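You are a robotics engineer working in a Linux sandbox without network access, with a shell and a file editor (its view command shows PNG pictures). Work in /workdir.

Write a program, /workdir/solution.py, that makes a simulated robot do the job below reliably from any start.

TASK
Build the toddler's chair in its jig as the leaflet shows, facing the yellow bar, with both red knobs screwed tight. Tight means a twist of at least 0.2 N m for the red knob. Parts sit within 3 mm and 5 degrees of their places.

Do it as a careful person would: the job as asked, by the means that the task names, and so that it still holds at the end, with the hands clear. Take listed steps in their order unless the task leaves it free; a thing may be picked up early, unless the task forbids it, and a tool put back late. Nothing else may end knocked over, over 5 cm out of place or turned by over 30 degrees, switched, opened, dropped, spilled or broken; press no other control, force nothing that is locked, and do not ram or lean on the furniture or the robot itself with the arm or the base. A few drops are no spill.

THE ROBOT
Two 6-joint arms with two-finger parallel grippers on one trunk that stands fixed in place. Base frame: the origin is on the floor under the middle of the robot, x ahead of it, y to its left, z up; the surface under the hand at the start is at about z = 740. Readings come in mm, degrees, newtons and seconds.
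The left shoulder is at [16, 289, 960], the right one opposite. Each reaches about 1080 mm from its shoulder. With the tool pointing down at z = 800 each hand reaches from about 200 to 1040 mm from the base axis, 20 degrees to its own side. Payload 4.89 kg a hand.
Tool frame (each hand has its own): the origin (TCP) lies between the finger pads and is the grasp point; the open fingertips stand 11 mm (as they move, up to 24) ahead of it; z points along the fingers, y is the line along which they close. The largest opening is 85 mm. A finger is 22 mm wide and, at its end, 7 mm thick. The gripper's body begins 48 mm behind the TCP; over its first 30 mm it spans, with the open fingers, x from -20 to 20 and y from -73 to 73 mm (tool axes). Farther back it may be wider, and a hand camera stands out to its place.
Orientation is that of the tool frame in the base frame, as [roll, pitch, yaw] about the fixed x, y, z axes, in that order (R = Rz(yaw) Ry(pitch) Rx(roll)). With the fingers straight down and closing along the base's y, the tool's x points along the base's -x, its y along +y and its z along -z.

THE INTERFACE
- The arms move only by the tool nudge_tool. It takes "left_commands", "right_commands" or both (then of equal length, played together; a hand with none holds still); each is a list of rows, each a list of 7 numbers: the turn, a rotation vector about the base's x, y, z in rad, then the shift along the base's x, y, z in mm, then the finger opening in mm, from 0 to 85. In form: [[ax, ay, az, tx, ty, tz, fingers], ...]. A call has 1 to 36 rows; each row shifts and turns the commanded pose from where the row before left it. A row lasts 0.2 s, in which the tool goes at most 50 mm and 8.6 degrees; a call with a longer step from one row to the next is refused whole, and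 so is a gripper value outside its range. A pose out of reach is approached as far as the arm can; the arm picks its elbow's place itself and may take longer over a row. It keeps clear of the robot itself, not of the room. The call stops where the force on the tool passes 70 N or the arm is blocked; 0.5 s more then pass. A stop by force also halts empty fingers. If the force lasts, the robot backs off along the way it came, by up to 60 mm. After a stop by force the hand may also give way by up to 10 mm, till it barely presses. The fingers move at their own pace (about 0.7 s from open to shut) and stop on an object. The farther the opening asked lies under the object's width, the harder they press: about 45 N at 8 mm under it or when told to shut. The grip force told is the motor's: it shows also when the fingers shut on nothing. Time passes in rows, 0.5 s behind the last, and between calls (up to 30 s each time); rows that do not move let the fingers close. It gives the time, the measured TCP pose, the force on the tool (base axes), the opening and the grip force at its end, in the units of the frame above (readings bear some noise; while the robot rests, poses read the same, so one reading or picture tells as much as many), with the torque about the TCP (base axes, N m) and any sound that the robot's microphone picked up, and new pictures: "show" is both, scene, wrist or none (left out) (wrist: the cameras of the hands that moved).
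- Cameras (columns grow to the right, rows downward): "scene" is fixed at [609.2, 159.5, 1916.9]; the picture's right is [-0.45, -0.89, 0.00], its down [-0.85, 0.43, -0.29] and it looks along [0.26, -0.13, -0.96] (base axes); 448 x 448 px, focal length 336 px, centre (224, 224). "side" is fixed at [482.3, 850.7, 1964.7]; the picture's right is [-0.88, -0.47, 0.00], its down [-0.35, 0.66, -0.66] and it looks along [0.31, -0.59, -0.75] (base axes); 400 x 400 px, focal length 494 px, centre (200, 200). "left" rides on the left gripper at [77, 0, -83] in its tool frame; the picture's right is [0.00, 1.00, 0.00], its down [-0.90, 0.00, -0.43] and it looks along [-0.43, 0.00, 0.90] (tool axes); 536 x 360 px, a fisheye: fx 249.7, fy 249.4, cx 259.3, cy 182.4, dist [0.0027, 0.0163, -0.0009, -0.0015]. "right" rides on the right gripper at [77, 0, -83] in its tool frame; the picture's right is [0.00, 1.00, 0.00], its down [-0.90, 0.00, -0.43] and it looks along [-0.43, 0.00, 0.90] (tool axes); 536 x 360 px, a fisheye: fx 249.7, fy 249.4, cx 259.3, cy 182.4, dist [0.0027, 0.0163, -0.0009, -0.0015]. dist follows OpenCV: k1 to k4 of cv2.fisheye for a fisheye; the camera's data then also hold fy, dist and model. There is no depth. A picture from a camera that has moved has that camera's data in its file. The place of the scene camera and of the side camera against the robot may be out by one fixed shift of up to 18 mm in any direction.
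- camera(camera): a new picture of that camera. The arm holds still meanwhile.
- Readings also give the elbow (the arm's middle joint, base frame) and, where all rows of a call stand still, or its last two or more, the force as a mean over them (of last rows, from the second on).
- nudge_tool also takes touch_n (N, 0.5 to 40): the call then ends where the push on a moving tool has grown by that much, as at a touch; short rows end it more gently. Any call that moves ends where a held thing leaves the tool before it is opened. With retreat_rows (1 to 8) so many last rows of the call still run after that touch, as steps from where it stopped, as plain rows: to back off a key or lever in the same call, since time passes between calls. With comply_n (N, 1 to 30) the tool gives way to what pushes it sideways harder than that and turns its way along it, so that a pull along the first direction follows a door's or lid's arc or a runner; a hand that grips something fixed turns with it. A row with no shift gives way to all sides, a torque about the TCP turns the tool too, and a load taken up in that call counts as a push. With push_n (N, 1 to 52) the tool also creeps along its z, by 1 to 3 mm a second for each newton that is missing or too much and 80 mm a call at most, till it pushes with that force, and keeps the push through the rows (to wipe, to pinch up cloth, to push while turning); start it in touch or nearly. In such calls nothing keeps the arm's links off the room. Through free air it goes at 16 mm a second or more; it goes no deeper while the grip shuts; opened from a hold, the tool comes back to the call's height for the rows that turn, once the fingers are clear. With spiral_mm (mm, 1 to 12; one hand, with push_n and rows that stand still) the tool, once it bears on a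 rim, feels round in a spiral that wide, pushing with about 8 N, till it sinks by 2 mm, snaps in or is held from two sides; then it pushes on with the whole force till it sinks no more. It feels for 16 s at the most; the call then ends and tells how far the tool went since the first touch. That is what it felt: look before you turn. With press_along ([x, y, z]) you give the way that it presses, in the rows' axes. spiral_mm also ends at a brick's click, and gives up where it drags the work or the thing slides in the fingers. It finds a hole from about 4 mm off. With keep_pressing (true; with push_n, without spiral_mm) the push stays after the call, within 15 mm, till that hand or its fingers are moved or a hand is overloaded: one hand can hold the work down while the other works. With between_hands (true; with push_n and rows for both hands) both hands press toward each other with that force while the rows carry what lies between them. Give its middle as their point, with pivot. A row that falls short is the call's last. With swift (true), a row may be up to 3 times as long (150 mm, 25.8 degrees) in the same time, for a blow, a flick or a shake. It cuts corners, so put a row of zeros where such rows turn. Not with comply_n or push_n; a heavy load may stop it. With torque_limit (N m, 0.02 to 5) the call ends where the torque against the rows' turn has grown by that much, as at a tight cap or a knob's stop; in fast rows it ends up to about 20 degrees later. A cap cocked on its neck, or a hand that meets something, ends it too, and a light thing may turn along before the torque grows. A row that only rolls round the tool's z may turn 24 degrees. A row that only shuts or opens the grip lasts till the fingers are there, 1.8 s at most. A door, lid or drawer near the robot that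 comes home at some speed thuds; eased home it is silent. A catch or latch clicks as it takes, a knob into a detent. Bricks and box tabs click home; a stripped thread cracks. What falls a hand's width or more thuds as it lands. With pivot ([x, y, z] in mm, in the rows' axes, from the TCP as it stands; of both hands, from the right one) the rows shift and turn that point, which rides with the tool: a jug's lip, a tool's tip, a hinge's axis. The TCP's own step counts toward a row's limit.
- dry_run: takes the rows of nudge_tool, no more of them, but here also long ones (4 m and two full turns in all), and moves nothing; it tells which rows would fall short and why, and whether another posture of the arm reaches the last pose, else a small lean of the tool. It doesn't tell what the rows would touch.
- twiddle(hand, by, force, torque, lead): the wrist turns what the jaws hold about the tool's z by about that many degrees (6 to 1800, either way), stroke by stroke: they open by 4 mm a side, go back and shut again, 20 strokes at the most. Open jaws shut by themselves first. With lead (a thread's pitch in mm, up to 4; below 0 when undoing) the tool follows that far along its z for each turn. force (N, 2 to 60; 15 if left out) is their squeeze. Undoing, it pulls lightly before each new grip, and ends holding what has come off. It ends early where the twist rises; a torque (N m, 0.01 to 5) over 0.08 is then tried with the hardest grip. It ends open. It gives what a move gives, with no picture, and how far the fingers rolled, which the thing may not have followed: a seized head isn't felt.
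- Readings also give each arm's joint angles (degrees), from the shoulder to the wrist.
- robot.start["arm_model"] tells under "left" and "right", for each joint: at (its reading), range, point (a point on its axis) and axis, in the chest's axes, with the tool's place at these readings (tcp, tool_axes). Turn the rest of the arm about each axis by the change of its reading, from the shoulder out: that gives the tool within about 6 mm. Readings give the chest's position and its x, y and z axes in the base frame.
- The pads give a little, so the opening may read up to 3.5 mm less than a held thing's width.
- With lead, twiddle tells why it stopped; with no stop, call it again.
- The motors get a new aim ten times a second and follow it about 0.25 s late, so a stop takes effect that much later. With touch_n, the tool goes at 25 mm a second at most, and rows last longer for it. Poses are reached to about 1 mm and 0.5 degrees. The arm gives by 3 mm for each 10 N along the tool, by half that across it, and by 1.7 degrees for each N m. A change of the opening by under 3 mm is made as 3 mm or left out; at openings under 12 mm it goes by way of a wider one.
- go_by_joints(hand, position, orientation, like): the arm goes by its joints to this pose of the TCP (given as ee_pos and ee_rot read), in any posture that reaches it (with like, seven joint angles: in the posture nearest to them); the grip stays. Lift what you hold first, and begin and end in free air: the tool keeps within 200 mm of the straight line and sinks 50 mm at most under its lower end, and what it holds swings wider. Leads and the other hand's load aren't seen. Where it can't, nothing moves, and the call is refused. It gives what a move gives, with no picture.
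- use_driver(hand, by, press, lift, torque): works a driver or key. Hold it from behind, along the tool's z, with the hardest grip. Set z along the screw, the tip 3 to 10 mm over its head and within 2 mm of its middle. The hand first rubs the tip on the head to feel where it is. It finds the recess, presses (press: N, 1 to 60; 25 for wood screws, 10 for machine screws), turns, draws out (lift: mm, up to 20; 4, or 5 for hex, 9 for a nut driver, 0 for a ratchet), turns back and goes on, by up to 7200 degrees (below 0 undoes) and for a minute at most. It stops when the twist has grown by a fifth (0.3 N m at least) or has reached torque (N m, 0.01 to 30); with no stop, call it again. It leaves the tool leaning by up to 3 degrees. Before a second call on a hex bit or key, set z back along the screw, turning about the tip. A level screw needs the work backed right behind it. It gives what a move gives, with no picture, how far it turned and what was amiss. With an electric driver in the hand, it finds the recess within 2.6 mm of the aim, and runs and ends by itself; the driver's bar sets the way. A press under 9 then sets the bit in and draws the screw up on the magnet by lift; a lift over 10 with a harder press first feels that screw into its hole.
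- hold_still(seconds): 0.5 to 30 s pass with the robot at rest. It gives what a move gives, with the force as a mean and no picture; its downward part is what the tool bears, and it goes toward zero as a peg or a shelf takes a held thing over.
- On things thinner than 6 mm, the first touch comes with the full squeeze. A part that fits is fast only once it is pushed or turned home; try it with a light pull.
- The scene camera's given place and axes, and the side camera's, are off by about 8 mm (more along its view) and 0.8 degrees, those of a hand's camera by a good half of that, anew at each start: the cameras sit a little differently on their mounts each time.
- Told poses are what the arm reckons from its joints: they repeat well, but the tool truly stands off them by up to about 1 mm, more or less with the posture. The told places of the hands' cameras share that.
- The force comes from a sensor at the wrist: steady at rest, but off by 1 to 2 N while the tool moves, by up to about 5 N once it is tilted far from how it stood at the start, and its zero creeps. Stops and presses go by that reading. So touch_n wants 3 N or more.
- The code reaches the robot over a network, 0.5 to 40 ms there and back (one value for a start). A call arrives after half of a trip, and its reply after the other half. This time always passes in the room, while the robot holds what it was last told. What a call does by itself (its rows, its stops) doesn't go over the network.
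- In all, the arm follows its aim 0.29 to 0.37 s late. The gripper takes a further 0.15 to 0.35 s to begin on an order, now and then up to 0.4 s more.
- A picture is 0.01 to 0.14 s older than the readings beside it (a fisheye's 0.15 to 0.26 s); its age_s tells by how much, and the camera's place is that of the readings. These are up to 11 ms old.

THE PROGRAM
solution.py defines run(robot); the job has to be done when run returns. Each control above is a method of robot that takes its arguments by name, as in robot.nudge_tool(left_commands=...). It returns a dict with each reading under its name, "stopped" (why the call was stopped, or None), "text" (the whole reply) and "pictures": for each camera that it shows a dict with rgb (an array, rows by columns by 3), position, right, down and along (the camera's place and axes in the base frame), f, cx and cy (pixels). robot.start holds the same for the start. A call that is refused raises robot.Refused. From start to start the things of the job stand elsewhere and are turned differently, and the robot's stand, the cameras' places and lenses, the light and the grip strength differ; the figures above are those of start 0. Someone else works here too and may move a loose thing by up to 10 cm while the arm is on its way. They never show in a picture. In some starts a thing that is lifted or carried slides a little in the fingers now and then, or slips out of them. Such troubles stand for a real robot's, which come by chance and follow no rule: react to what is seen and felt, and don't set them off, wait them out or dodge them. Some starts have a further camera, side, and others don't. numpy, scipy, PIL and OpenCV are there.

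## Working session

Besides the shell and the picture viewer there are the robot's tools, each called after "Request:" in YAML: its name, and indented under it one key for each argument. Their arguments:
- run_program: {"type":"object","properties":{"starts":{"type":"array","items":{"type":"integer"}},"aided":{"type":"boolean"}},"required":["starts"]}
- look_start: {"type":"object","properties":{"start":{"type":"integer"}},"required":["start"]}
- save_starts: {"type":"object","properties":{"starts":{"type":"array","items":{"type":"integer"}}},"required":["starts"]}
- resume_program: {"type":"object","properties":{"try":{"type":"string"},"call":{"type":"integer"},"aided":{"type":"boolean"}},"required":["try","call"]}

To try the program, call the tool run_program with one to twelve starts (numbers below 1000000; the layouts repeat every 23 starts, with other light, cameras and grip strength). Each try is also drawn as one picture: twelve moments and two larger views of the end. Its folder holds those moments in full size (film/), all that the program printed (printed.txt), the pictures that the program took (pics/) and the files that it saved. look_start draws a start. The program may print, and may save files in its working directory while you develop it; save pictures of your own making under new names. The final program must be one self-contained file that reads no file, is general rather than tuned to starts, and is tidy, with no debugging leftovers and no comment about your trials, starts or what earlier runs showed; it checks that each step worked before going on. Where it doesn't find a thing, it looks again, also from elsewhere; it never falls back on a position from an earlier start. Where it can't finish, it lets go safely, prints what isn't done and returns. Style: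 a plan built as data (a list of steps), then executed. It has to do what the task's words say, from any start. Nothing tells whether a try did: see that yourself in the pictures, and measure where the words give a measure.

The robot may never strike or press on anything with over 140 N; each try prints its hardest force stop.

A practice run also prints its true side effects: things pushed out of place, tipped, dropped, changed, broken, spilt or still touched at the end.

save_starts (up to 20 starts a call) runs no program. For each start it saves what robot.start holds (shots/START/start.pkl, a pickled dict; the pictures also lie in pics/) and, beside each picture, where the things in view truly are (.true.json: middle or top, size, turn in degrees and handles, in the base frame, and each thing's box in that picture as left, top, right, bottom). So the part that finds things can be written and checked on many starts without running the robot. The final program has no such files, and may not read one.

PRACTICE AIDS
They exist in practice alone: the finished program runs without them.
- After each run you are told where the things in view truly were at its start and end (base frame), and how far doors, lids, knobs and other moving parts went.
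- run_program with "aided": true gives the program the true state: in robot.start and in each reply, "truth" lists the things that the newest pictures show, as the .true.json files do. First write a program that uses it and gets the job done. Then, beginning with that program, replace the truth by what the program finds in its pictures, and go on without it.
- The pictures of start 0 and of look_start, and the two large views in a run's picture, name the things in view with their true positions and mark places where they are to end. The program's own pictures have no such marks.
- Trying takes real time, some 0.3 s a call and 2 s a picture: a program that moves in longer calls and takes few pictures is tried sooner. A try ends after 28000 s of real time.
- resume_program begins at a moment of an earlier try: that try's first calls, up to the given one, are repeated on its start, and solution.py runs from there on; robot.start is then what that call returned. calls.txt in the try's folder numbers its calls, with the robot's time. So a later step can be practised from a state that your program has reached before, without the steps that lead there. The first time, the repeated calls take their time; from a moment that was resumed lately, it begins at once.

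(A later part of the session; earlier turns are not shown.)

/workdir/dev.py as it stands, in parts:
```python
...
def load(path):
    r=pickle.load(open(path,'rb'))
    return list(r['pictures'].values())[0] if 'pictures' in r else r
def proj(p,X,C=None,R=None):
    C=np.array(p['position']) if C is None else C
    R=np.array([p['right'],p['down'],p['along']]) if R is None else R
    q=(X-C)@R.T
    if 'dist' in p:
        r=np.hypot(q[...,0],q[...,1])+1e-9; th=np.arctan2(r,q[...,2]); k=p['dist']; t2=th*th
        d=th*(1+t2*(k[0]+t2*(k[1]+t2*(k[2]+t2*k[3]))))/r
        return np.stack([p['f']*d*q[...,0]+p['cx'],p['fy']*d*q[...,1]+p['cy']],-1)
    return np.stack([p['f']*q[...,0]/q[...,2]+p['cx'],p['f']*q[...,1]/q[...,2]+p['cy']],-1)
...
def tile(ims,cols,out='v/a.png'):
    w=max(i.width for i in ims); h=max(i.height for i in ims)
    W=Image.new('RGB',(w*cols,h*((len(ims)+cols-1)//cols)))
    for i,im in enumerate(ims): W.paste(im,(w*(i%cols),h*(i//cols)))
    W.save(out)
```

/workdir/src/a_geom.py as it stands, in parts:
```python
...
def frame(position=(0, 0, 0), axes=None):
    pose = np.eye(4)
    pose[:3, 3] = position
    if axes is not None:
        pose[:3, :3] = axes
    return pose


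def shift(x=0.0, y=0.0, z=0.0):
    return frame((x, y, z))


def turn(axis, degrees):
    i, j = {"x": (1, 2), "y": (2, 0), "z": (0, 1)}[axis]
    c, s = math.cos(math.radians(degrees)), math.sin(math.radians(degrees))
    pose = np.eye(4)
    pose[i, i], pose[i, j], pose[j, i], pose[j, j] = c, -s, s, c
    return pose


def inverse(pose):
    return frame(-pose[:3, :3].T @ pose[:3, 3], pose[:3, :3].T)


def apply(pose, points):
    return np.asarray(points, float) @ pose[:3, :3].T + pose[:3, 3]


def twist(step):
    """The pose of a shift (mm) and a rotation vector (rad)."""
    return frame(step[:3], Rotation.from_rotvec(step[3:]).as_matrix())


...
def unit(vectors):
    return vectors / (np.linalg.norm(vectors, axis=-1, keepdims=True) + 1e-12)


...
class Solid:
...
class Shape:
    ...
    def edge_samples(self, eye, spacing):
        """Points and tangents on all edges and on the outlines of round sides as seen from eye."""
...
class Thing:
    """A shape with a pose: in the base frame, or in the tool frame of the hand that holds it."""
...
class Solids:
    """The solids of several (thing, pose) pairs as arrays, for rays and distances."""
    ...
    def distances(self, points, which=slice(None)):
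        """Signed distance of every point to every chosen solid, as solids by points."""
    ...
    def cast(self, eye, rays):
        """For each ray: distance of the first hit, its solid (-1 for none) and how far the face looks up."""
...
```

View /workdir/v/b.png

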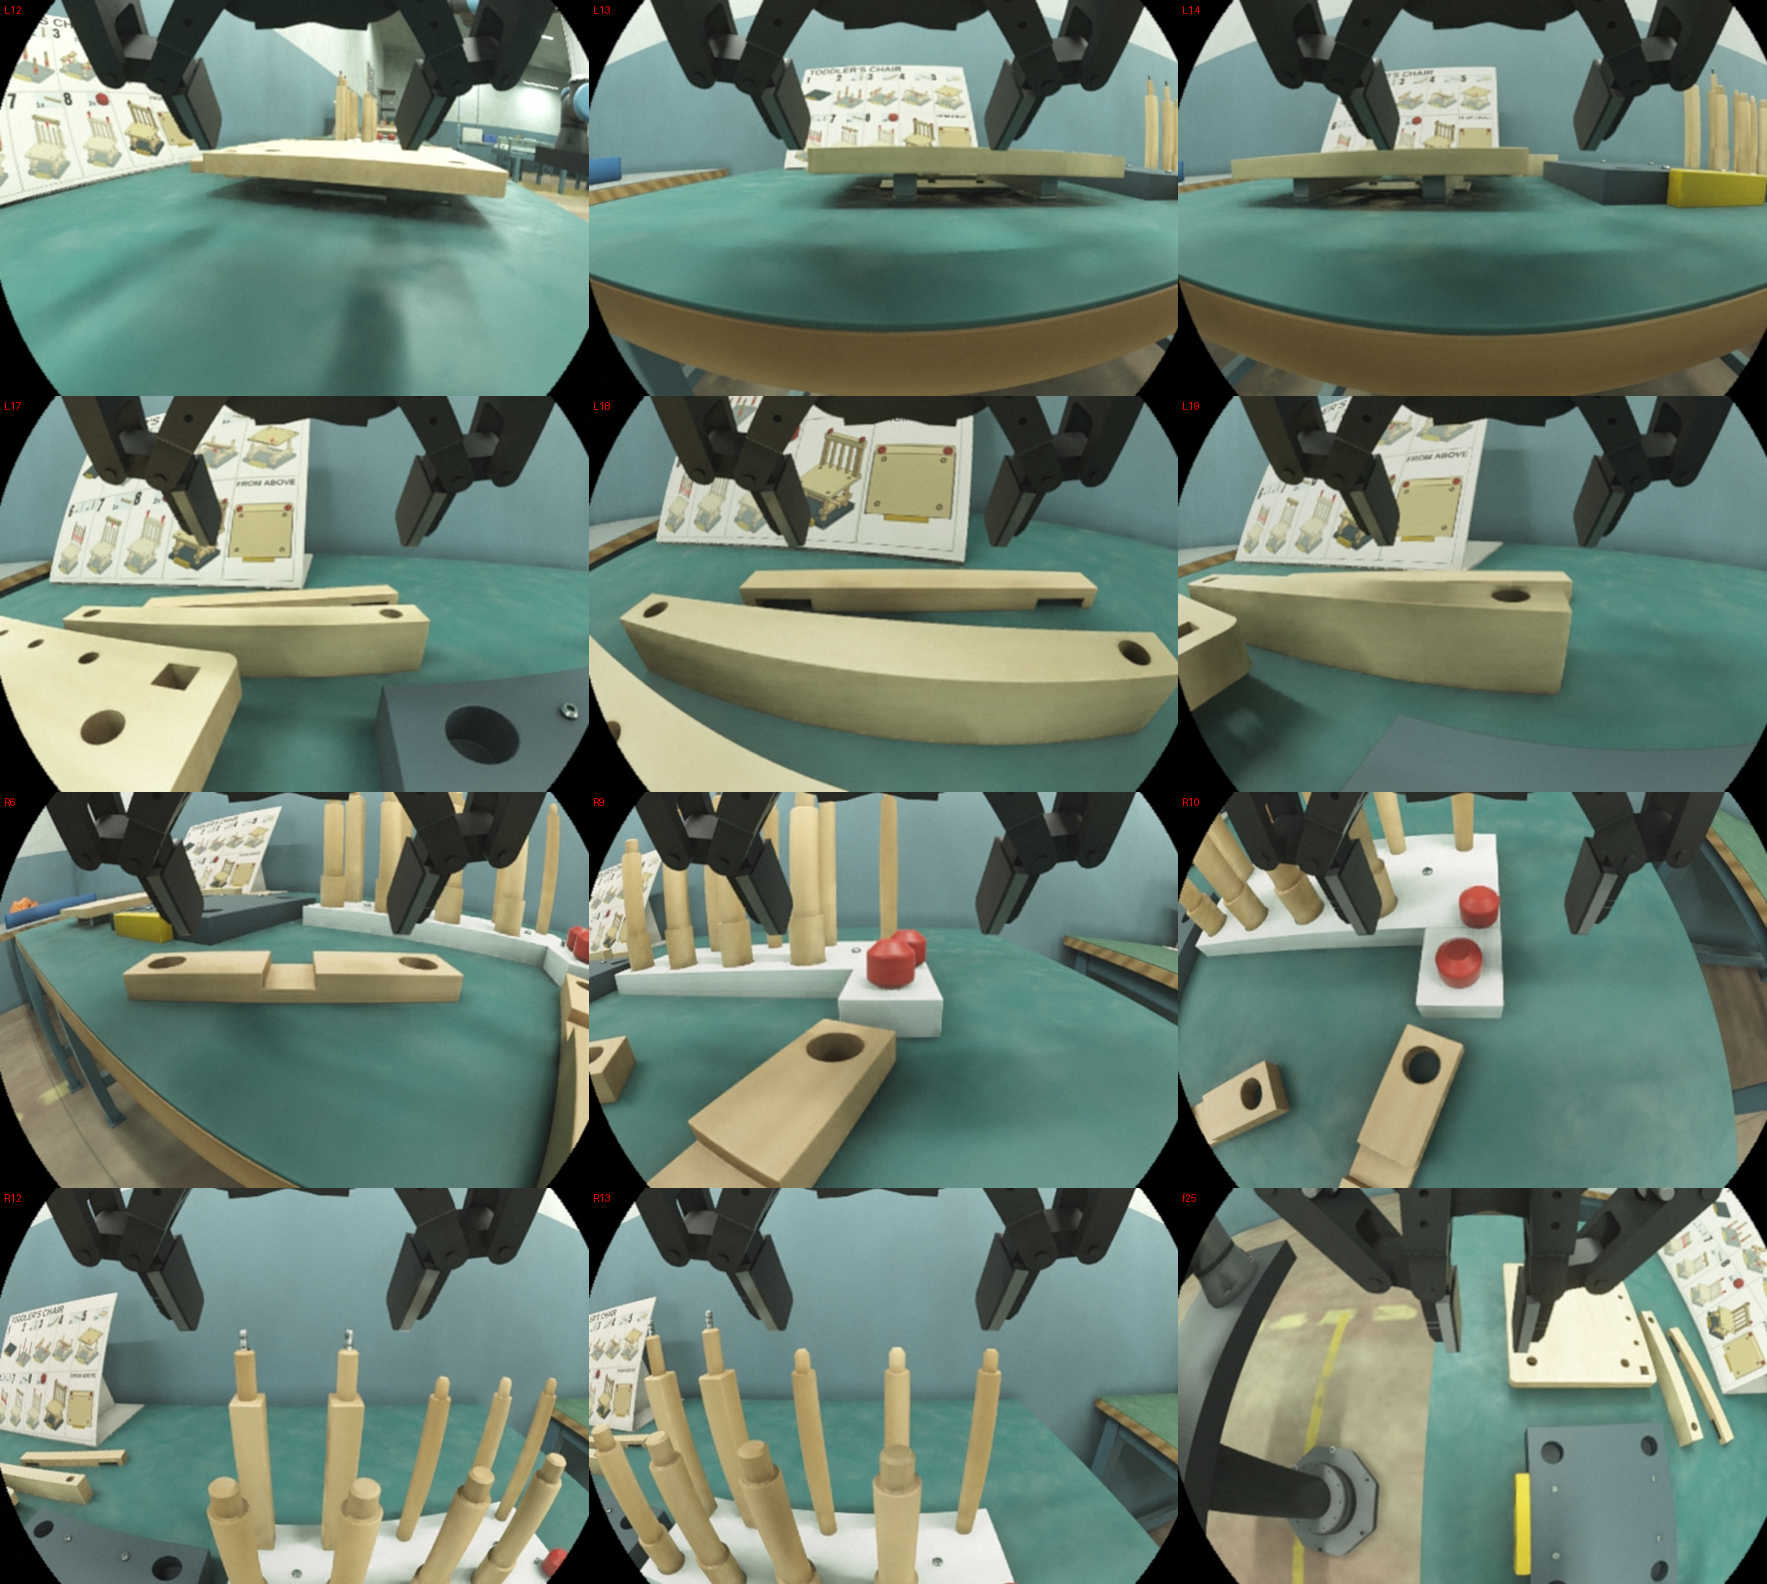

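```bash
cd /workdir; cat > src/b_parts.py <<'E'


# ---------------------------------------------------------------------------
# The kit. Each part has z up and its origin in the middle of its underside.
# The jig's x points from the yellow bar to the chair's back.
# ---------------------------------------------------------------------------

TABLE_Z = 740.0
LEG_SPOTS = [(70, 85), (70, -85), (-70, 85), (-70, -85)]
BACK_X, POST_Y, SPINDLE_Y = 91.0, (96.0, -96.0), (48.0, 0.0, -48.0)


def bore(diameter, z, at=(0, 0)):
    return rod(diameter, z, at, HOLE)


SHAPES = {
    "table": Shape([box(4000, 4000, (-30, 0), TABLE, False)]),
    "jig": Shape([box(200, 236, (0, 24), GREY), box((-116, -100), 120, (0, 24), YELLOW)],
                 [bore(29, (6, 24), at) for at in LEG_SPOTS]),
    "rack": Shape([box((-60, 60), (-160, 160), (0, 20), WHITE), box((-120, -60), (-160, -106), (0, 20), WHITE)]),
    "stand": Shape([box(150, (48, 62), (0, 22), GREY, False), box(150, (-62, -48), (0, 22), GREY, False)]),
    "leg": Shape([rod(28, (0, 52)), rod(23, (52, 136)), rod(14, (136, 150))]),
    "side": Shape([box(180, 36, (0, 8)), box((12.5, 90), 36, (8, 16)), box((-90, -12.5), 36, (8, 16))],
                  [bore(24, (0, 16), (x, 0)) for x in (-70, 70)]),
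    "cross": Shape([box(226, 24, (8, 16)), box(133, 24, (0, 8)), box((103.5, 113), 24, (0, 8)),
                    box((-113, -103.5), 24, (0, 8))]),
    "seat": Shape([box(220, 232, (0, 16))],
                  [bore(15, (0, 16), (x - 10, y)) for x, y in LEG_SPOTS]
                  + [bore(10, (0, 16), (BACK_X, y)) for y in SPINDLE_Y]
                  + [box((BACK_X - 7.5, BACK_X + 7.5), (y - 7.5, y + 7.5), (0, 16), HOLE) for y in POST_Y]),
    "post": Shape([box(14, 14, (0, 15)), box(22, 22, (15, 165)), rod(12, (165, 198)), rod(5, (198, 211), material=METAL)]),
    "spindle": Shape([rod(9, (0, 15)), rod(15, (15, 165)), rod(9, (165, 180))]),
    "rail": Shape([box(232, 24, (0, 34))], [bore(13, (0, 34), (y, 0)) for y in POST_Y]),
    "knob": Shape([rod(27, (3, 19), material=RED), rod(16, (0, 25), material=RED, edges=False)]),
}


def pad_tip(opening):
    """How far the fingertips stand ahead of the TCP."""
    return math.sqrt(57.15 ** 2 - (opening / 2 - 5.3) ** 2) - 32.6


def link(start, end, width, thickness, side):
    """A gripper link between two (y, z) points of the tool frame."""
    (y0, z0), (y1, z1) = start, end
    pose = shift(0, side * (y0 + y1) / 2, (z0 + z1) / 2) @ turn("x", math.degrees(math.atan2(z1 - z0, side * (y1 - y0))))
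    return Solid(pose, (width / 2, math.hypot(y1 - y0, z1 - z0) / 2 + 4, thickness / 2), BLACK, edges=False)


def gripper_shape(opening):
    """The gripper with its camera and the wrist behind it, in the tool frame."""
    y, tip = opening / 2, pad_tip(opening)
    heel = tip - 37.5
    knuckle = (np.interp(opening, (0, 25, 40, 85), (56, 61, 62.5, 63)), -np.interp(opening, (0, 25, 40, 85), (67, 74, 78, 90)))
    solids = [box(36, 44, (-70, -48), BLACK, False), box(40, 86, (-105, -64), BLACK, False),
              rod(76, (-242, -104), material=BLACK, edges=False), box((-57, -30), 34, (-125, -83), BLACK, False),
              Solid(shift(82, 0, -100) @ turn("y", -25), (14, 17, 13), BLACK, edges=False),
              Solid(shift(53, 0, -118) @ turn("y", -25), (18, 12, 5), BLACK, edges=False)]
    for side in (-1, 1):
        solids += [box(22, (side * y, side * (y + 7)), (heel, tip), PAD),
                   box(20, (side * (y + 7), side * (y + 13)), (heel, tip - 6), BLACK, False),
                   link((y + 7, heel - 4), (y + 27, heel - 12), 29, 13, side),
                   link((y + 27, heel - 12), knuckle, 29, 13, side),
                   link((y + 7, heel - 7), (13, -85), 40, 13, side)]
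    return Shape(solids)
E
cat > src/c_vision.py <<'E'


# ---------------------------------------------------------------------------
# Vision: the edges of the shapes are fitted to the colour edges of pictures
# ---------------------------------------------------------------------------

class Mount:
    """How a camera truly sits against its told place, as a pose in the told camera frame."""

    def __init__(self):
        self.pose = np.eye(4)


class View:
    """One picture with the tool poses and grippers of its moment."""

    def __init__(self, picture, mount, tools, grippers, hand=None):
        self.picture, self.mount, self.tools, self.grippers, self.hand = picture, mount, tools, grippers, hand
        axes = np.array([picture["right"], picture["down"], picture["along"]], float).T
        self.told = frame(picture["position"], Rotation.from_matrix(axes).as_matrix())
        self.pose = np.eye(4)
        self.image = cv2.GaussianBlur(np.asarray(picture["rgb"], np.float32), (0, 0), 0.6)

    def camera(self):
        return self.told @ self.mount.pose @ self.pose

    def pose_of(self, thing):
        return thing.pose if thing.hand is None else self.tools[thing.hand] @ thing.pose

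    def pixels(self, local):
        """Pixels of points given in the camera frame."""
        p = self.picture
        if p.get("model") == "fisheye":
            radius = np.hypot(local[..., 0], local[..., 1]) + 1e-9
            angle = np.arctan2(radius, local[..., 2])
            scale = angle * np.polyval([*p["dist"][::-1], 1.0], np.minimum(angle, 1.5) ** 2) / radius
        else:
            scale = 1 / np.maximum(local[..., 2], 1e-3)
        return local[..., :2] * scale[..., None] * (p["f"], p.get("fy", p["f"])) + (p["cx"], p["cy"])

    def project(self, points):
        return self.pixels(apply(inverse(self.camera()), points))

    def covers(self, pixels, margin=4):
        height, width = self.image.shape[:2]
        inside = (pixels >= margin).all(-1) & (pixels < (width - 1 - margin, height - 1 - margin)).all(-1)
        if self.picture.get("model") == "fisheye":
            off = np.linalg.norm(pixels - (self.picture["cx"], self.picture["cy"]), axis=-1)
            inside &= off < 1.04 * self.picture["f"] - margin
        return inside

    def colours(self, pixels, image=None):
        flat = np.asarray(pixels, np.float32).reshape(-1, pixels.shape[-2], 2)
        image = self.image if image is None else image
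        values = cv2.remap(image, flat, None, cv2.INTER_LINEAR, borderMode=cv2.BORDER_REPLICATE)
        return values.reshape(pixels.shape[:-1] + image.shape[2:])


class Expected:
    """What a view should show, given the things that are known."""

    def __init__(self, view, things):
        self.things = list(things) + [g for g in view.grippers.values() if g not in things]
        posed = [(thing, view.pose_of(thing)) for thing in self.things]
        self.solids, self.holes = Solids(posed), Solids(posed, holes=True)
        self.eye = view.camera()[:3, 3]

    def along(self, rays):
        """Distance, index of the thing, material and colour that each ray meets."""
        distance, index, facing = self.solids.cast(self.eye, rays)
        owner = np.where(index < 0, -1, self.solids.owner[index])
        material = np.where(index < 0, UNKNOWN, self.solids.material[index])
        points = self.eye + rays * np.minimum(distance, 1e5)[:, None]
        for thing in np.intersect1d(owner, self.holes.owner):
            which = np.flatnonzero(owner == thing)
            inner = points[which] + 0.05 * rays[which]
            material[which[self.holes.distances(inner, self.holes.owner == thing).min(0) < 0]] = HOLE
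        shade = np.where(material == HOLE, 1.0, 0.76 + 0.24 * facing)
        return distance, owner, material, COLOURS[material] * shade[:, None]


class Edges:
    """Samples of a thing's edges that a view should show, with the colour change across each."""

    def __init__(self, view, thing, expected, spacing=4.0):
        self.view, self.thing = view, thing
        pose, eye = view.pose_of(thing), expected.eye
        focal = view.picture["f"]
        step = spacing * max(np.linalg.norm(pose[:3, 3] - eye), 110) / focal
        local, tangents = thing.shape.edge_samples(apply(inverse(pose), eye), min(step, 8.0))
        points = apply(pose, local)
        keep = view.covers(view.project(points))
        local, points, tangents = local[keep], points[keep], tangents[keep] @ pose[:3, :3].T
        distance = np.linalg.norm(points - eye, axis=1)
        rays = unit(points - eye)
        across = unit(np.cross(rays, tangents))
        index = expected.things.index(thing)
        offsets = np.array([-3.5, -1.3, 1.3, 3.5]) / focal
        probes = unit(rays[None] + offsets[:, None, None] * across[None]).reshape(-1, 3)
        far, owner, material, colour = (a.reshape(4, len(rays), *a.shape[1:]) for a in expected.along(probes))
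        slack = 5 + 5 * distance / focal
        keep = (far[1:3] > distance - slack).all(0)
        keep &= ((owner[1:3] == index) & (far[1:3] < distance + slack)).any(0)
        keep &= (material[1:3] != UNKNOWN).all(0)
        keep &= ~(np.isin(material, (BLACK, PAD)) & (owner != index)).any(0)
        if thing.kind == "gripper":
            keep &= (material != BLACK).all(0)
        change = colour[2] - colour[1]
        keep &= np.linalg.norm(change, axis=1) > 30
        keep &= ~((material[1:3] == HOLE).any(0) & (owner[1] != owner[2]))
        self.local, self.change = local[keep], unit(change[keep])
        self.crease = (material[1] == material[2])[keep]
        self.on_hole = (material[1:3] == HOLE).any(0)[keep]
        pixels = view.project(points[keep])
        along = unit(view.project(points[keep] + 0.1 * tangents[keep]) - pixels)
        self.normal = np.c_[-along[:, 1], along[:, 0]]
        side = np.einsum("ij,ij->i", view.project(points[keep] + 0.1 * across[keep]) - pixels, self.normal)
        self.normal *= np.sign(side)[:, None]
        self.found, self.weight = pixels, np.zeros(len(pixels))

    def points(self):
        return apply(self.view.pose_of(self.thing), self.local)

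    def match(self, reach):
        """Find the picture's edge within reach pixels of each sample."""
        if not len(self.local):
            return
        pixels = self.view.project(self.points())
        offsets = np.arange(-reach - 1.5, reach + 1.51, 0.5)
        along = np.c_[self.normal[:, 1], -self.normal[:, 0]][:, None]
        lines = pixels[:, None] + offsets[None, :, None] * self.normal[:, None]
        profile = sum(self.view.colours(lines + k * along) for k in (-1, 0, 1)) / 3
        rise = profile[:, 4:] - profile[:, :-4]
        signed = np.einsum("nkc,nc->nk", rise, self.change)
        size = np.linalg.norm(rise, axis=2)
        offsets = offsets[2:-2]
        peak = np.zeros(size.shape, bool)
        peak[:, 1:-1] = (size[:, 1:-1] >= size[:, :-2]) & (size[:, 1:-1] > size[:, 2:])
        merit = np.where(peak & (signed > 0.3 * size), np.sqrt(np.maximum(signed, 0)), 0)
        best = np.clip((merit * np.exp(-0.5 * (offsets / reach) ** 2)).argmax(1), 1, len(offsets) - 2)
        rows = np.arange(len(best))
        a, b, c = size[rows, best - 1], size[rows, best], size[rows, best + 1]
        offset = offsets[best] + 0.25 * np.clip((a - c) / np.minimum(a - 2 * b + c, -1e-6), -1, 1)
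        self.found = pixels + offset[:, None] * self.normal
        self.weight = np.clip((merit[rows, best] ** 2 - 7) / 25, 0, 1) * np.where(self.crease, 0.4, 1.0)

    def misses(self):
        return np.einsum("ij,ij->i", self.view.project(self.points()) - self.found, self.normal)

    def support(self, which=slice(None)):
        """The share of the outline that the picture confirms, and the number of samples."""
        good = ((np.abs(self.misses()) < 1.2) & (self.weight > 0.05))[which][~self.crease[which]]
        return (float(good.mean()) if len(good) else 0.0), len(good)


def spreads(x=0.0, y=0.0, z=0.0, roll=0.0, pitch=0.0, yaw=0.0):
    """How far a pose may be off along and about its own axes; zero holds it fixed."""
    return np.array([x, y, z, *np.radians([roll, pitch, yaw])])


def fit(pairs, free, things, reaches=(8, 5, 3, 2), pivots=None):
    """Move the poses in free (owner: spreads) till the (view, thing) pairs match their pictures.

    Returns the edges of each pair and the remaining spread of each free pose.
    """
    owners = list(free)
    pivots = {owner: frame((pivots or {}).get(owner, (0, 0, 0))) for owner in owners}
    sigma = np.concatenate([np.maximum(free[owner], 1e-7) for owner in owners])
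    moved, edges, system = np.zeros(len(sigma)), [], np.eye(len(sigma))
    for reach in reaches:
        expected = {view: Expected(view, things) for view in {view for view, _ in pairs}}
        edges = [Edges(view, thing, expected[view]) for view, thing in pairs]
        for e in edges:
            e.match(reach)
        for scale in (0.5, 0.3, 0.2):
            system, pull = np.eye(len(sigma)), -moved / sigma
            for e in edges:
                if not len(e.local):
                    continue
                view, to_camera = e.view, inverse(e.view.camera())
                local = apply(to_camera, e.points())
                slope = np.stack([np.einsum("ij,ij->i", view.pixels(local + d) - view.pixels(local - d), e.normal)
                                  for d in 0.05 * np.eye(3)], 1) / 0.1
                jacobian = np.zeros((len(local), len(sigma)))
                for k, owner in enumerate(owners):
                    if owner is e.thing:
                        own = slope @ (to_camera @ view.pose_of(owner))[:3, :3]
                        jacobian[:, 6 * k:6 * k + 6] = np.c_[own, np.cross(e.local - pivots[owner][:3, 3], own)]
                    elif owner is view.mount or (owner is view and e.thing.hand != view.hand):
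                        jacobian[:, 6 * k:6 * k + 6] = -np.c_[slope, np.cross(local, slope)]
                miss = e.misses()
                weight = e.weight / (1 + (miss / max(0.5, scale * reach)) ** 2) ** 2
                jacobian *= sigma
                system += jacobian.T @ (weight[:, None] * jacobian)
                pull -= jacobian.T @ (weight * miss)
            step = np.linalg.solve(system, pull) * sigma
            moved += step
            for k, owner in enumerate(owners):
                owner.pose = owner.pose @ pivots[owner] @ twist(step[6 * k:6 * k + 6]) @ inverse(pivots[owner])
    left = np.sqrt(np.diag(np.linalg.inv(system))) * sigma
    return edges, {owner: left[6 * k:6 * k + 6] for k, owner in enumerate(owners)}
E
cat > lib.py <<'E'
import glob,pickle
for _f in sorted(glob.glob('/workdir/src/[a-y]_*.py')): exec(compile(open(_f).read(),_f,'exec'))
from PIL import Image, ImageDraw
from dev import tile
MOUNTS={c:Mount() for c in('left','right','scene','side')}
def mkview(pic,cam,state,mounts=MOUNTS):
    tools={h:frame(state[h+'_ee_pos'],Rotation.from_euler('xyz',state[h+'_ee_rot'],degrees=True).as_matrix()) for h in HANDS}
    gr={h:Thing('gripper',gripper_shape(state[h+'_finger_gap']),np.eye(4),h) for h in HANDS}
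    return View(pic,mounts[cam],tools,gr,cam if cam in HANDS else None)
def loadview(path,mounts=MOUNTS):
    r=pickle.load(open(path,'rb')); cam=list(r['pictures'])[0]
    return mkview(r['pictures'][cam],cam,r['state'],mounts)
def T(kind,x,y,z,yaw=0): return Thing(kind,SHAPES[kind],shift(x,y,z)@turn('z',yaw))
def pstr(P): return '%s rpy%s'%(P[:3,3].round(2),Rotation.from_matrix(P[:3,:3]).as_euler('xyz',degrees=True).round(2))
def overlay(view,edges,sc=2,crop=None,label=''):
    im=Image.fromarray(np.asarray(view.picture['rgb'])); im=im.resize((im.width*sc,im.height*sc),Image.BICUBIC); d=ImageDraw.Draw(im)
    for e in edges:
        if e.view is not view or not len(e.local): continue
        px=(view.project(e.points())+0.5)*sc; m=e.misses()
        for p,mi,w in zip(px,m,e.weight):
            c=(0,0,255) if w<0.05 else (0,200,0) if abs(mi)<0.6 else (255,140,0) if abs(mi)<1.2 else (255,0,0)
            d.rectangle([p[0]-1,p[1]-1,p[0],p[1]],fill=c)
    if crop: im=im.crop([c*sc for c in crop])
    if view.hand: im=im.rotate(180)
    ImageDraw.Draw(im).text((4,4),label,fill=(255,0,255))
    return im
E
cat > geo1.py <<'E'
from lib import *
import time
D='runs/006_start0/'
table=T('table',0,0,740); jig=T('jig',800,0,740); seat=T('seat',790,290,762); rack=T('rack',880,-298,740)
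legs=[T('leg',844,y,748) for y in(-168,-234,-300,-366)]; posts=[T('post',916,y,747) for y in(-168,-234)]; sp=[T('spindle',916,y,747) for y in(-305,-367,-429)]
sides=[T('side',659,-227,740,-60),T('side',662,-388,740,-20)]; cross=T('cross',1027,189,740,-75); rail=T('rail',944,200,740,-83); kn=[T('knob',784,-432,762),T('knob',828,-443,762)]
things=[table,jig,seat,rack,cross,rail]+legs+posts+sp+sides+kn
VL=[loadview(D+'L%d.pkl'%i) for i in range(20)]; VR=[loadview(D+'R%d.pkl'%i) for i in range(15)]
if __name__=='__main__':
    t=time.time()
    pairs=[(v,jig) for v in VL[:7]+VR[:4]]+[(v,seat) for v in VL[7:12]]
    free={MOUNTS['left']:spreads(4,4,4,.5,.5,.5),MOUNTS['right']:spreads(4,4,4,.5,.5,.5),jig:spreads(5,5,3,0,0,1),seat:spreads(1,1,1,0,0,1)}
    E,S=fit(pairs,free,things,(12,8,5,3,2,2))
    print(time.time()-t)
    for o in free: print(pstr(o.pose),S[o].round(3))
    tile([overlay(v,E,2,(100,0,480,360)) for v in [VL[0],VL[3],VL[7],VR[1]]],2)
E
python3 geo1.py
```

```text
1.8907310962677002
[ 1.54 -0.12 -5.36] rpy[-0.57  0.41 -0.16] [0.159 0.138 0.099 0.    0.001 0.001]
[-2.34 -4.06  2.6 ] rpy[-0.99 -0.44 -0.24] [0.322 0.239 0.129 0.001 0.002 0.001]
[800.43   1.32 742.43] rpy[0.   0.   0.01] [0.052 0.06  0.107 0.    0.    0.001]
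[790.78 291.49 762.59] rpy[ 0.   -0.    0.06] [0.057 0.06  0.122 0.    0.    0.001]
```

View /workdir/v/a.png

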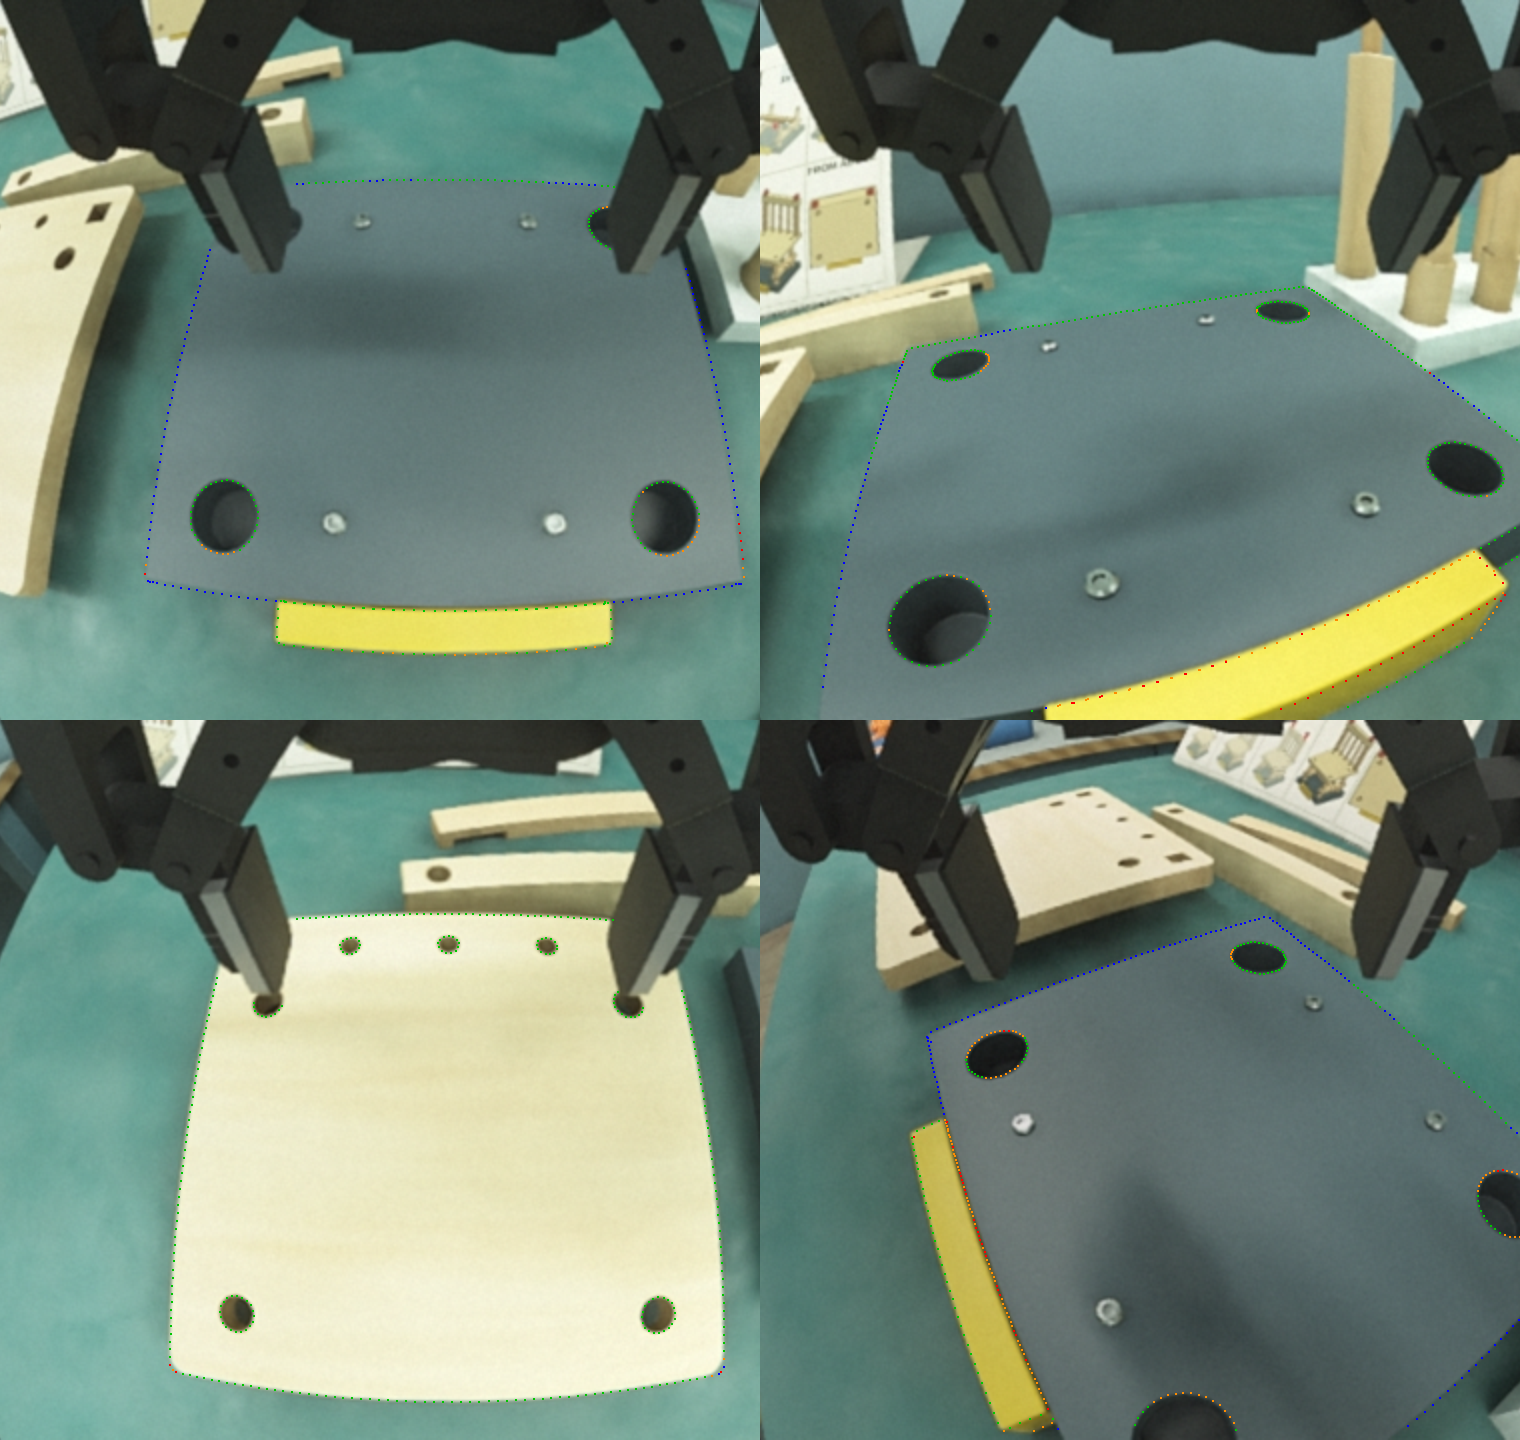

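```bash
cd /workdir; cat > dimfit.py <<'E'
from lib import *
from scipy.optimize import least_squares
def dimfit(builders,dims,pairs,free,things,rounds=(6,4,3,2,2),dsig=2.0,jitter=True,bias0=None):
    """builders: kind->fn(dims)->Shape"""
    keys=list(dims); d0=dict(dims); owners=list(free)
    views=list({v for v,_ in pairs})
    free=dict(free)
    if jitter:
        for v in views: free[v]=spreads(.3,.3,.3,.04,.04,.04)
    owners=list(free); P0={o:o.pose.copy() for o in owners}
    sig=np.concatenate([np.maximum(free[o],1e-6) for o in owners]+[[dsig]*len(keys)],axis=None); sig=np.r_[sig,0.5]
    x=np.zeros(len(sig))
    allthings=list(things)+[t for _,t in pairs if t.kind=='gripper']
    def setx(x):
        y=x*sig
        for k,o in enumerate(owners): o.pose=P0[o]@twist(y[6*k:6*k+6])
        for i,k in enumerate(keys): dims[k]=d0[k]+y[6*len(owners)+i]
    def shape(t): return builders[t.kind](dims,t) if t.kind in builders else t.shape
    for reach in rounds:
        setx(x)
        for t in allthings: t.shape=shape(t)
        ex={v:Expected(v,things) for v in views}
        E=[Edges(v,t,ex[v]) for v,t in pairs]; E=[e for e in E if len(e.local)]
        for e in E:
            e.match(reach); S=e.thing.shape.solids+e.thing.shape.holes
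            best=[];nc=[]
            for s in S:
                l=apply(inverse(s.pose),e.local); n=l/s.half
                if s.is_round: d=np.abs(np.hypot(l[:,0],l[:,1])-s.half[0])+np.maximum(np.abs(l[:,2])-s.half[2],0)
                else: a=np.sort(np.abs(np.abs(l)-s.half),1); d=a[:,0]+a[:,1]+np.maximum(np.abs(l)-s.half,0).sum(1)
                best.append(d+(0 if s.edges else 9)); nc.append(n)
            e.si=np.argmin(best,0); e.nc=np.array(nc)[e.si,np.arange(len(e.si))]
            a=e.view.colours((e.found+2*e.normal)[None])[0].mean(1); b=e.view.colours((e.found-2*e.normal)[None])[0].mean(1)
            e.sg=(a-b)/(a+b+1)
        def res1(e,b,cache):
            key=e.thing if e.thing.kind=='gripper' else e.thing.kind
            if key not in cache:
                sh=shape(e.thing); S=sh.solids+sh.holes; cache[key]=(np.array([s.pose for s in S]),np.array([s.half for s in S]))
            Ps,H=cache[key]
            e.local=np.einsum('nij,nj->ni',Ps[e.si,:3,:3],e.nc*H[e.si])+Ps[e.si,:3,3]
            if e.thing.hand and e.thing.hand==e.view.hand:
                keep=e.view.pose; e.view.pose=np.eye(4); m=e.misses(); e.view.pose=keep
            else: m=e.misses()
            return m-b*e.sg
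        for it in range(2):
            setx(x); c={}; r0=[res1(e,x[-1]*sig[-1],c) for e in E]
            J=[np.zeros((len(r),len(x))) for r in r0]
            for i in range(len(x)):
                if sig[i]<1e-5: continue
                o=owners[i//6] if i<6*len(owners) else None
                xx=x.copy(); xx[i]+=0.01; setx(xx); c={}
                for j,e in enumerate(E):
                    if o is None or o is e.thing or o is e.view or o is e.view.mount: J[j][:,i]=(res1(e,xx[-1]*sig[-1],c)-r0[j])/0.01
            r=np.concatenate(r0); J=np.vstack(J); w=np.concatenate([e.weight for e in E])/(1+(r/max(.5,reach*.3))**2)**2
            A=J.T@(w[:,None]*J)+np.eye(len(x)); x=x-np.linalg.solve(A,J.T@(w*r)+x)
        setx(x); c={}; r=np.concatenate([res1(e,x[-1]*sig[-1],c) for e in E])
    sd=np.sqrt(np.diag(np.linalg.inv(A)))*sig
    print('median res',np.median(np.abs(r)).round(3),'bias',(x[-1]*sig[-1]).round(3))
    print(', '.join('%s %.2f(%.2f)'%(k,dims[k],sd[6*len(owners)+i]) for i,k in enumerate(keys)))
    for o in owners:
        if not isinstance(o,View): print(getattr(o,'kind','mount'),pstr(o.pose))
    print('view jitter rms',np.sqrt(np.mean([v.pose[:3,3]**2 for v in views],0)).round(2))
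    for t in allthings: t.shape=shape(t)
    return E
E
cat > geo2.py <<'E'
from geo1 import *
from dimfit import dimfit
jig.pose=shift(800,0,740)
dims=dict(jx=200,jy=236,jz=26,yz=28,yx=-116,yy=120,jd=29,lx=70,ly=85,sd=15,so=10,bx=91,py=96,sy=48,spd=10,sq=15,
 rx0=-60,rx1=60,ry0=-160,ry1=160,rz=20,rx2=-120,ry2=-106,ld0=28,lz0=52,ld1=23,lz1=136,ld2=14,nd=12.5,nz=8,hd=24,c0=66.5,c1=103.5,cz=8,pz=165,pd=12,pz2=198,spD=15,spd2=9,spz=165,rd=13,kd=27,kz0=3,kz1=19)
def spots(d): return [(a*d['lx'],b*d['ly']) for a in(1,-1) for b in(1,-1)]
B={'jig':lambda d,t:Shape([box(d['jx'],d['jy'],(0,d['jz']),GREY),box((d['yx'],-d['jx']/2),d['yy'],(0,d['yz']),YELLOW)],[bore(d['jd'],(6,d['jz']),at) for at in spots(d)]),
'seat':lambda d,t:Shape([box(220,232,(0,16))],[bore(d['sd'],(0,16),(x-d['so'],y)) for x,y in spots(d)]+[bore(d['spd'],(0,16),(d['bx'],y*d['sy'])) for y in(-1,0,1)]+[box((d['bx']-d['sq']/2,d['bx']+d['sq']/2),(y*d['py']-d['sq']/2,y*d['py']+d['sq']/2),(0,16),HOLE) for y in(-1,1)]),
'rack':lambda d,t:Shape([box((d['rx0'],d['rx1']),(d['ry0'],d['ry1']),(0,d['rz']),WHITE),box((d['rx2'],d['rx0']),(d['ry0'],d['ry2']),(0,d['rz']),WHITE)]),
'leg':lambda d,t:Shape([rod(d['ld0'],(0,d['lz0'])),rod(d['ld1'],(d['lz0'],d['lz1'])),rod(d['ld2'],(d['lz1'],150),edges='sides')]),
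'side':lambda d,t:Shape([box(180,36,(0,d['nz'])),box((d['nd'],90),36,(d['nz'],16)),box((-90,-d['nd']),36,(d['nz'],16))],[bore(d['hd'],(0,16),(x*d['lx'],0)) for x in(-1,1)]),
'cross':lambda d,t:Shape([box(226,24,(d['cz'],16)),box(2*d['c0'],24,(0,d['cz'])),box((d['c1'],113),24,(0,d['cz'])),box((-113,-d['c1']),24,(0,d['cz']))]),
'post':lambda d,t:Shape([box(14,14,(0,15)),box(22,22,(15,d['pz'])),rod(d['pd'],(d['pz'],d['pz2'])),rod(5,(d['pz2'],211),material=METAL,edges=False)]),
'spindle':lambda d,t:Shape([rod(9,(0,15)),rod(d['spD'],(15,d['spz'])),rod(d['spd2'],(d['spz'],180),edges='sides')]),
'rail':lambda d,t:Shape([box(232,24,(0,34))],[bore(d['rd'],(0,34),(y*d['py'],0)) for y in(-1,1)]),
'knob':lambda d,t:Shape([rod(d['kd'],(d['kz0'],d['kz1']),material=RED,edges='sides'),rod(16,(0,25),material=RED,edges=False)])}
MOUNTS['left'].pose=twist([1.5,0,-5.3,*np.radians([-.57,.41,-.16])]); MOUNTS['right'].pose=twist([-2.3,-4,2.6,*np.radians([-1,-.44,-.24])])
pairs=[(v,jig) for v in VL[:7]+VR[:4]]+[(v,seat) for v in VL[7:12]]+[(v,t) for v in VL[16:] for t in(cross,rail)]+[(v,t) for v in VR[4:7] for t in sides]
pairs+=[(v,t) for v in VR[7:] for t in [rack]+legs+posts+sp+kn]
free={MOUNTS['left']:spreads(4,4,4,.5,.5,.5),MOUNTS['right']:spreads(4,4,4,.5,.5,.5),jig:spreads(5,5,.5,0,0,1),seat:spreads(2,2,1,0,0,1),rack:spreads(0,0,.5,0,0,1)}
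for t in [cross,rail]+sides: free[t]=spreads(2,2,.5,0,0,1)
for t in legs+posts+sp+kn: free[t]=spreads(1,1,.5,.2,.2,0)
E=dimfit(B,dims,pairs,free,things,(10,6,4,3,2,2),dsig=3)
pickle.dump({h:MOUNTS[h].pose for h in HANDS},open('m0.pkl','wb'))
tile([overlay(v,E,2,(80,0,480,360)) for v in [VR[7],VR[12],VR[10],VL[18]]],2)
E
time python3 geo2.py
```

```text
median res 0.215 bias 0.712
jx 201.26(0.18), jy 236.07(0.32), jz 25.94(0.31), yz 27.35(0.31), yx -115.77(0.10), yy 119.61(0.29), jd 29.19(0.09), lx 70.07(0.05), ly 85.09(0.06), sd 15.47(0.12), so 10.15(0.09), bx 90.94(0.11), py 96.20(0.10), sy 48.08(0.12), spd 10.30(0.16), sq 14.76(0.20), rx0 -60.07(0.25), rx1 59.31(0.33), ry0 -159.91(0.23), ry1 156.24(0.34), rz 21.18(0.12), rx2 -117.73(0.27), ry2 -108.10(0.24), ld0 28.04(0.12), lz0 50.23(0.35), ld1 22.01(0.09), lz1 133.22(0.41), ld2 14.94(0.27), nd 12.44(0.11), nz 7.85(0.16), hd 22.91(0.15), c0 66.86(0.38), c1 106.17(0.77), cz 8.95(0.16), pz 163.89(0.37), pd 13.14(0.24), pz2 196.37(0.39), spD 16.83(0.10), spd2 9.69(0.29), spz 164.30(0.28), rd 13.89(0.15), kd 26.48(0.25), kz0 3.00(3.00), kz1 19.00(3.00)
mount [ 1.7  -0.41 -5.59] rpy[-0.57  0.32 -0.1 ]
mount [-3.45 -2.71  1.73] rpy[-0.53 -0.25 -0.05]
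jig [800.37   1.2  739.99] rpy[ 0.    0.   -0.06]
seat [790.51 291.39 762.33] rpy[ 0.    0.   -0.04]
rack [ 880.   -298.    740.92] rpy[ 0.    0.   -0.16]
cross [1028.34  190.09  740.48] rpy[  0.     0.   -75.17]
rail [944.47 200.82 740.41] rpy[  0.     0.   -82.83]
side [ 659.55 -226.65  740.05] rpy[  0.     0.   -59.93]
side [ 663.04 -388.25  739.67] rpy[  0.     0.   -19.34]
leg [ 844.22 -167.64  748.01] rpy[-0.04  0.01 -0.  ]
leg [ 844.26 -233.73  747.91] rpy[-0.    0.01 -0.  ]
leg [ 844.24 -299.78  748.  ] rpy[0.05 0.02 0.  ]
leg [ 844.15 -366.    747.96] rpy[-0.07  0.01 -0.  ]
post [ 916.88 -167.98  747.06] rpy[-0.1   0.01 -0.  ]
post [ 917.13 -234.22  746.96] rpy[-0.1  -0.02  0.  ]
spindle [ 916.36 -305.04  747.18] rpy[-0.03 -0.06  0.  ]
spindle [ 916.13 -366.98  747.11] rpy[-0.02 -0.01  0.  ]
spindle [ 916.06 -429.13  747.22] rpy[-0.07 -0.    0.  ]
knob [ 783.78 -431.71  762.  ] rpy[-0. -0.  0.]
knob [ 828.02 -442.98  762.  ] rpy[ 0. -0. -0.]
view jitter rms [0.35 0.2  0.24]
real	0m17.805s
user	0m19.155s
sys	0m0.782s
```

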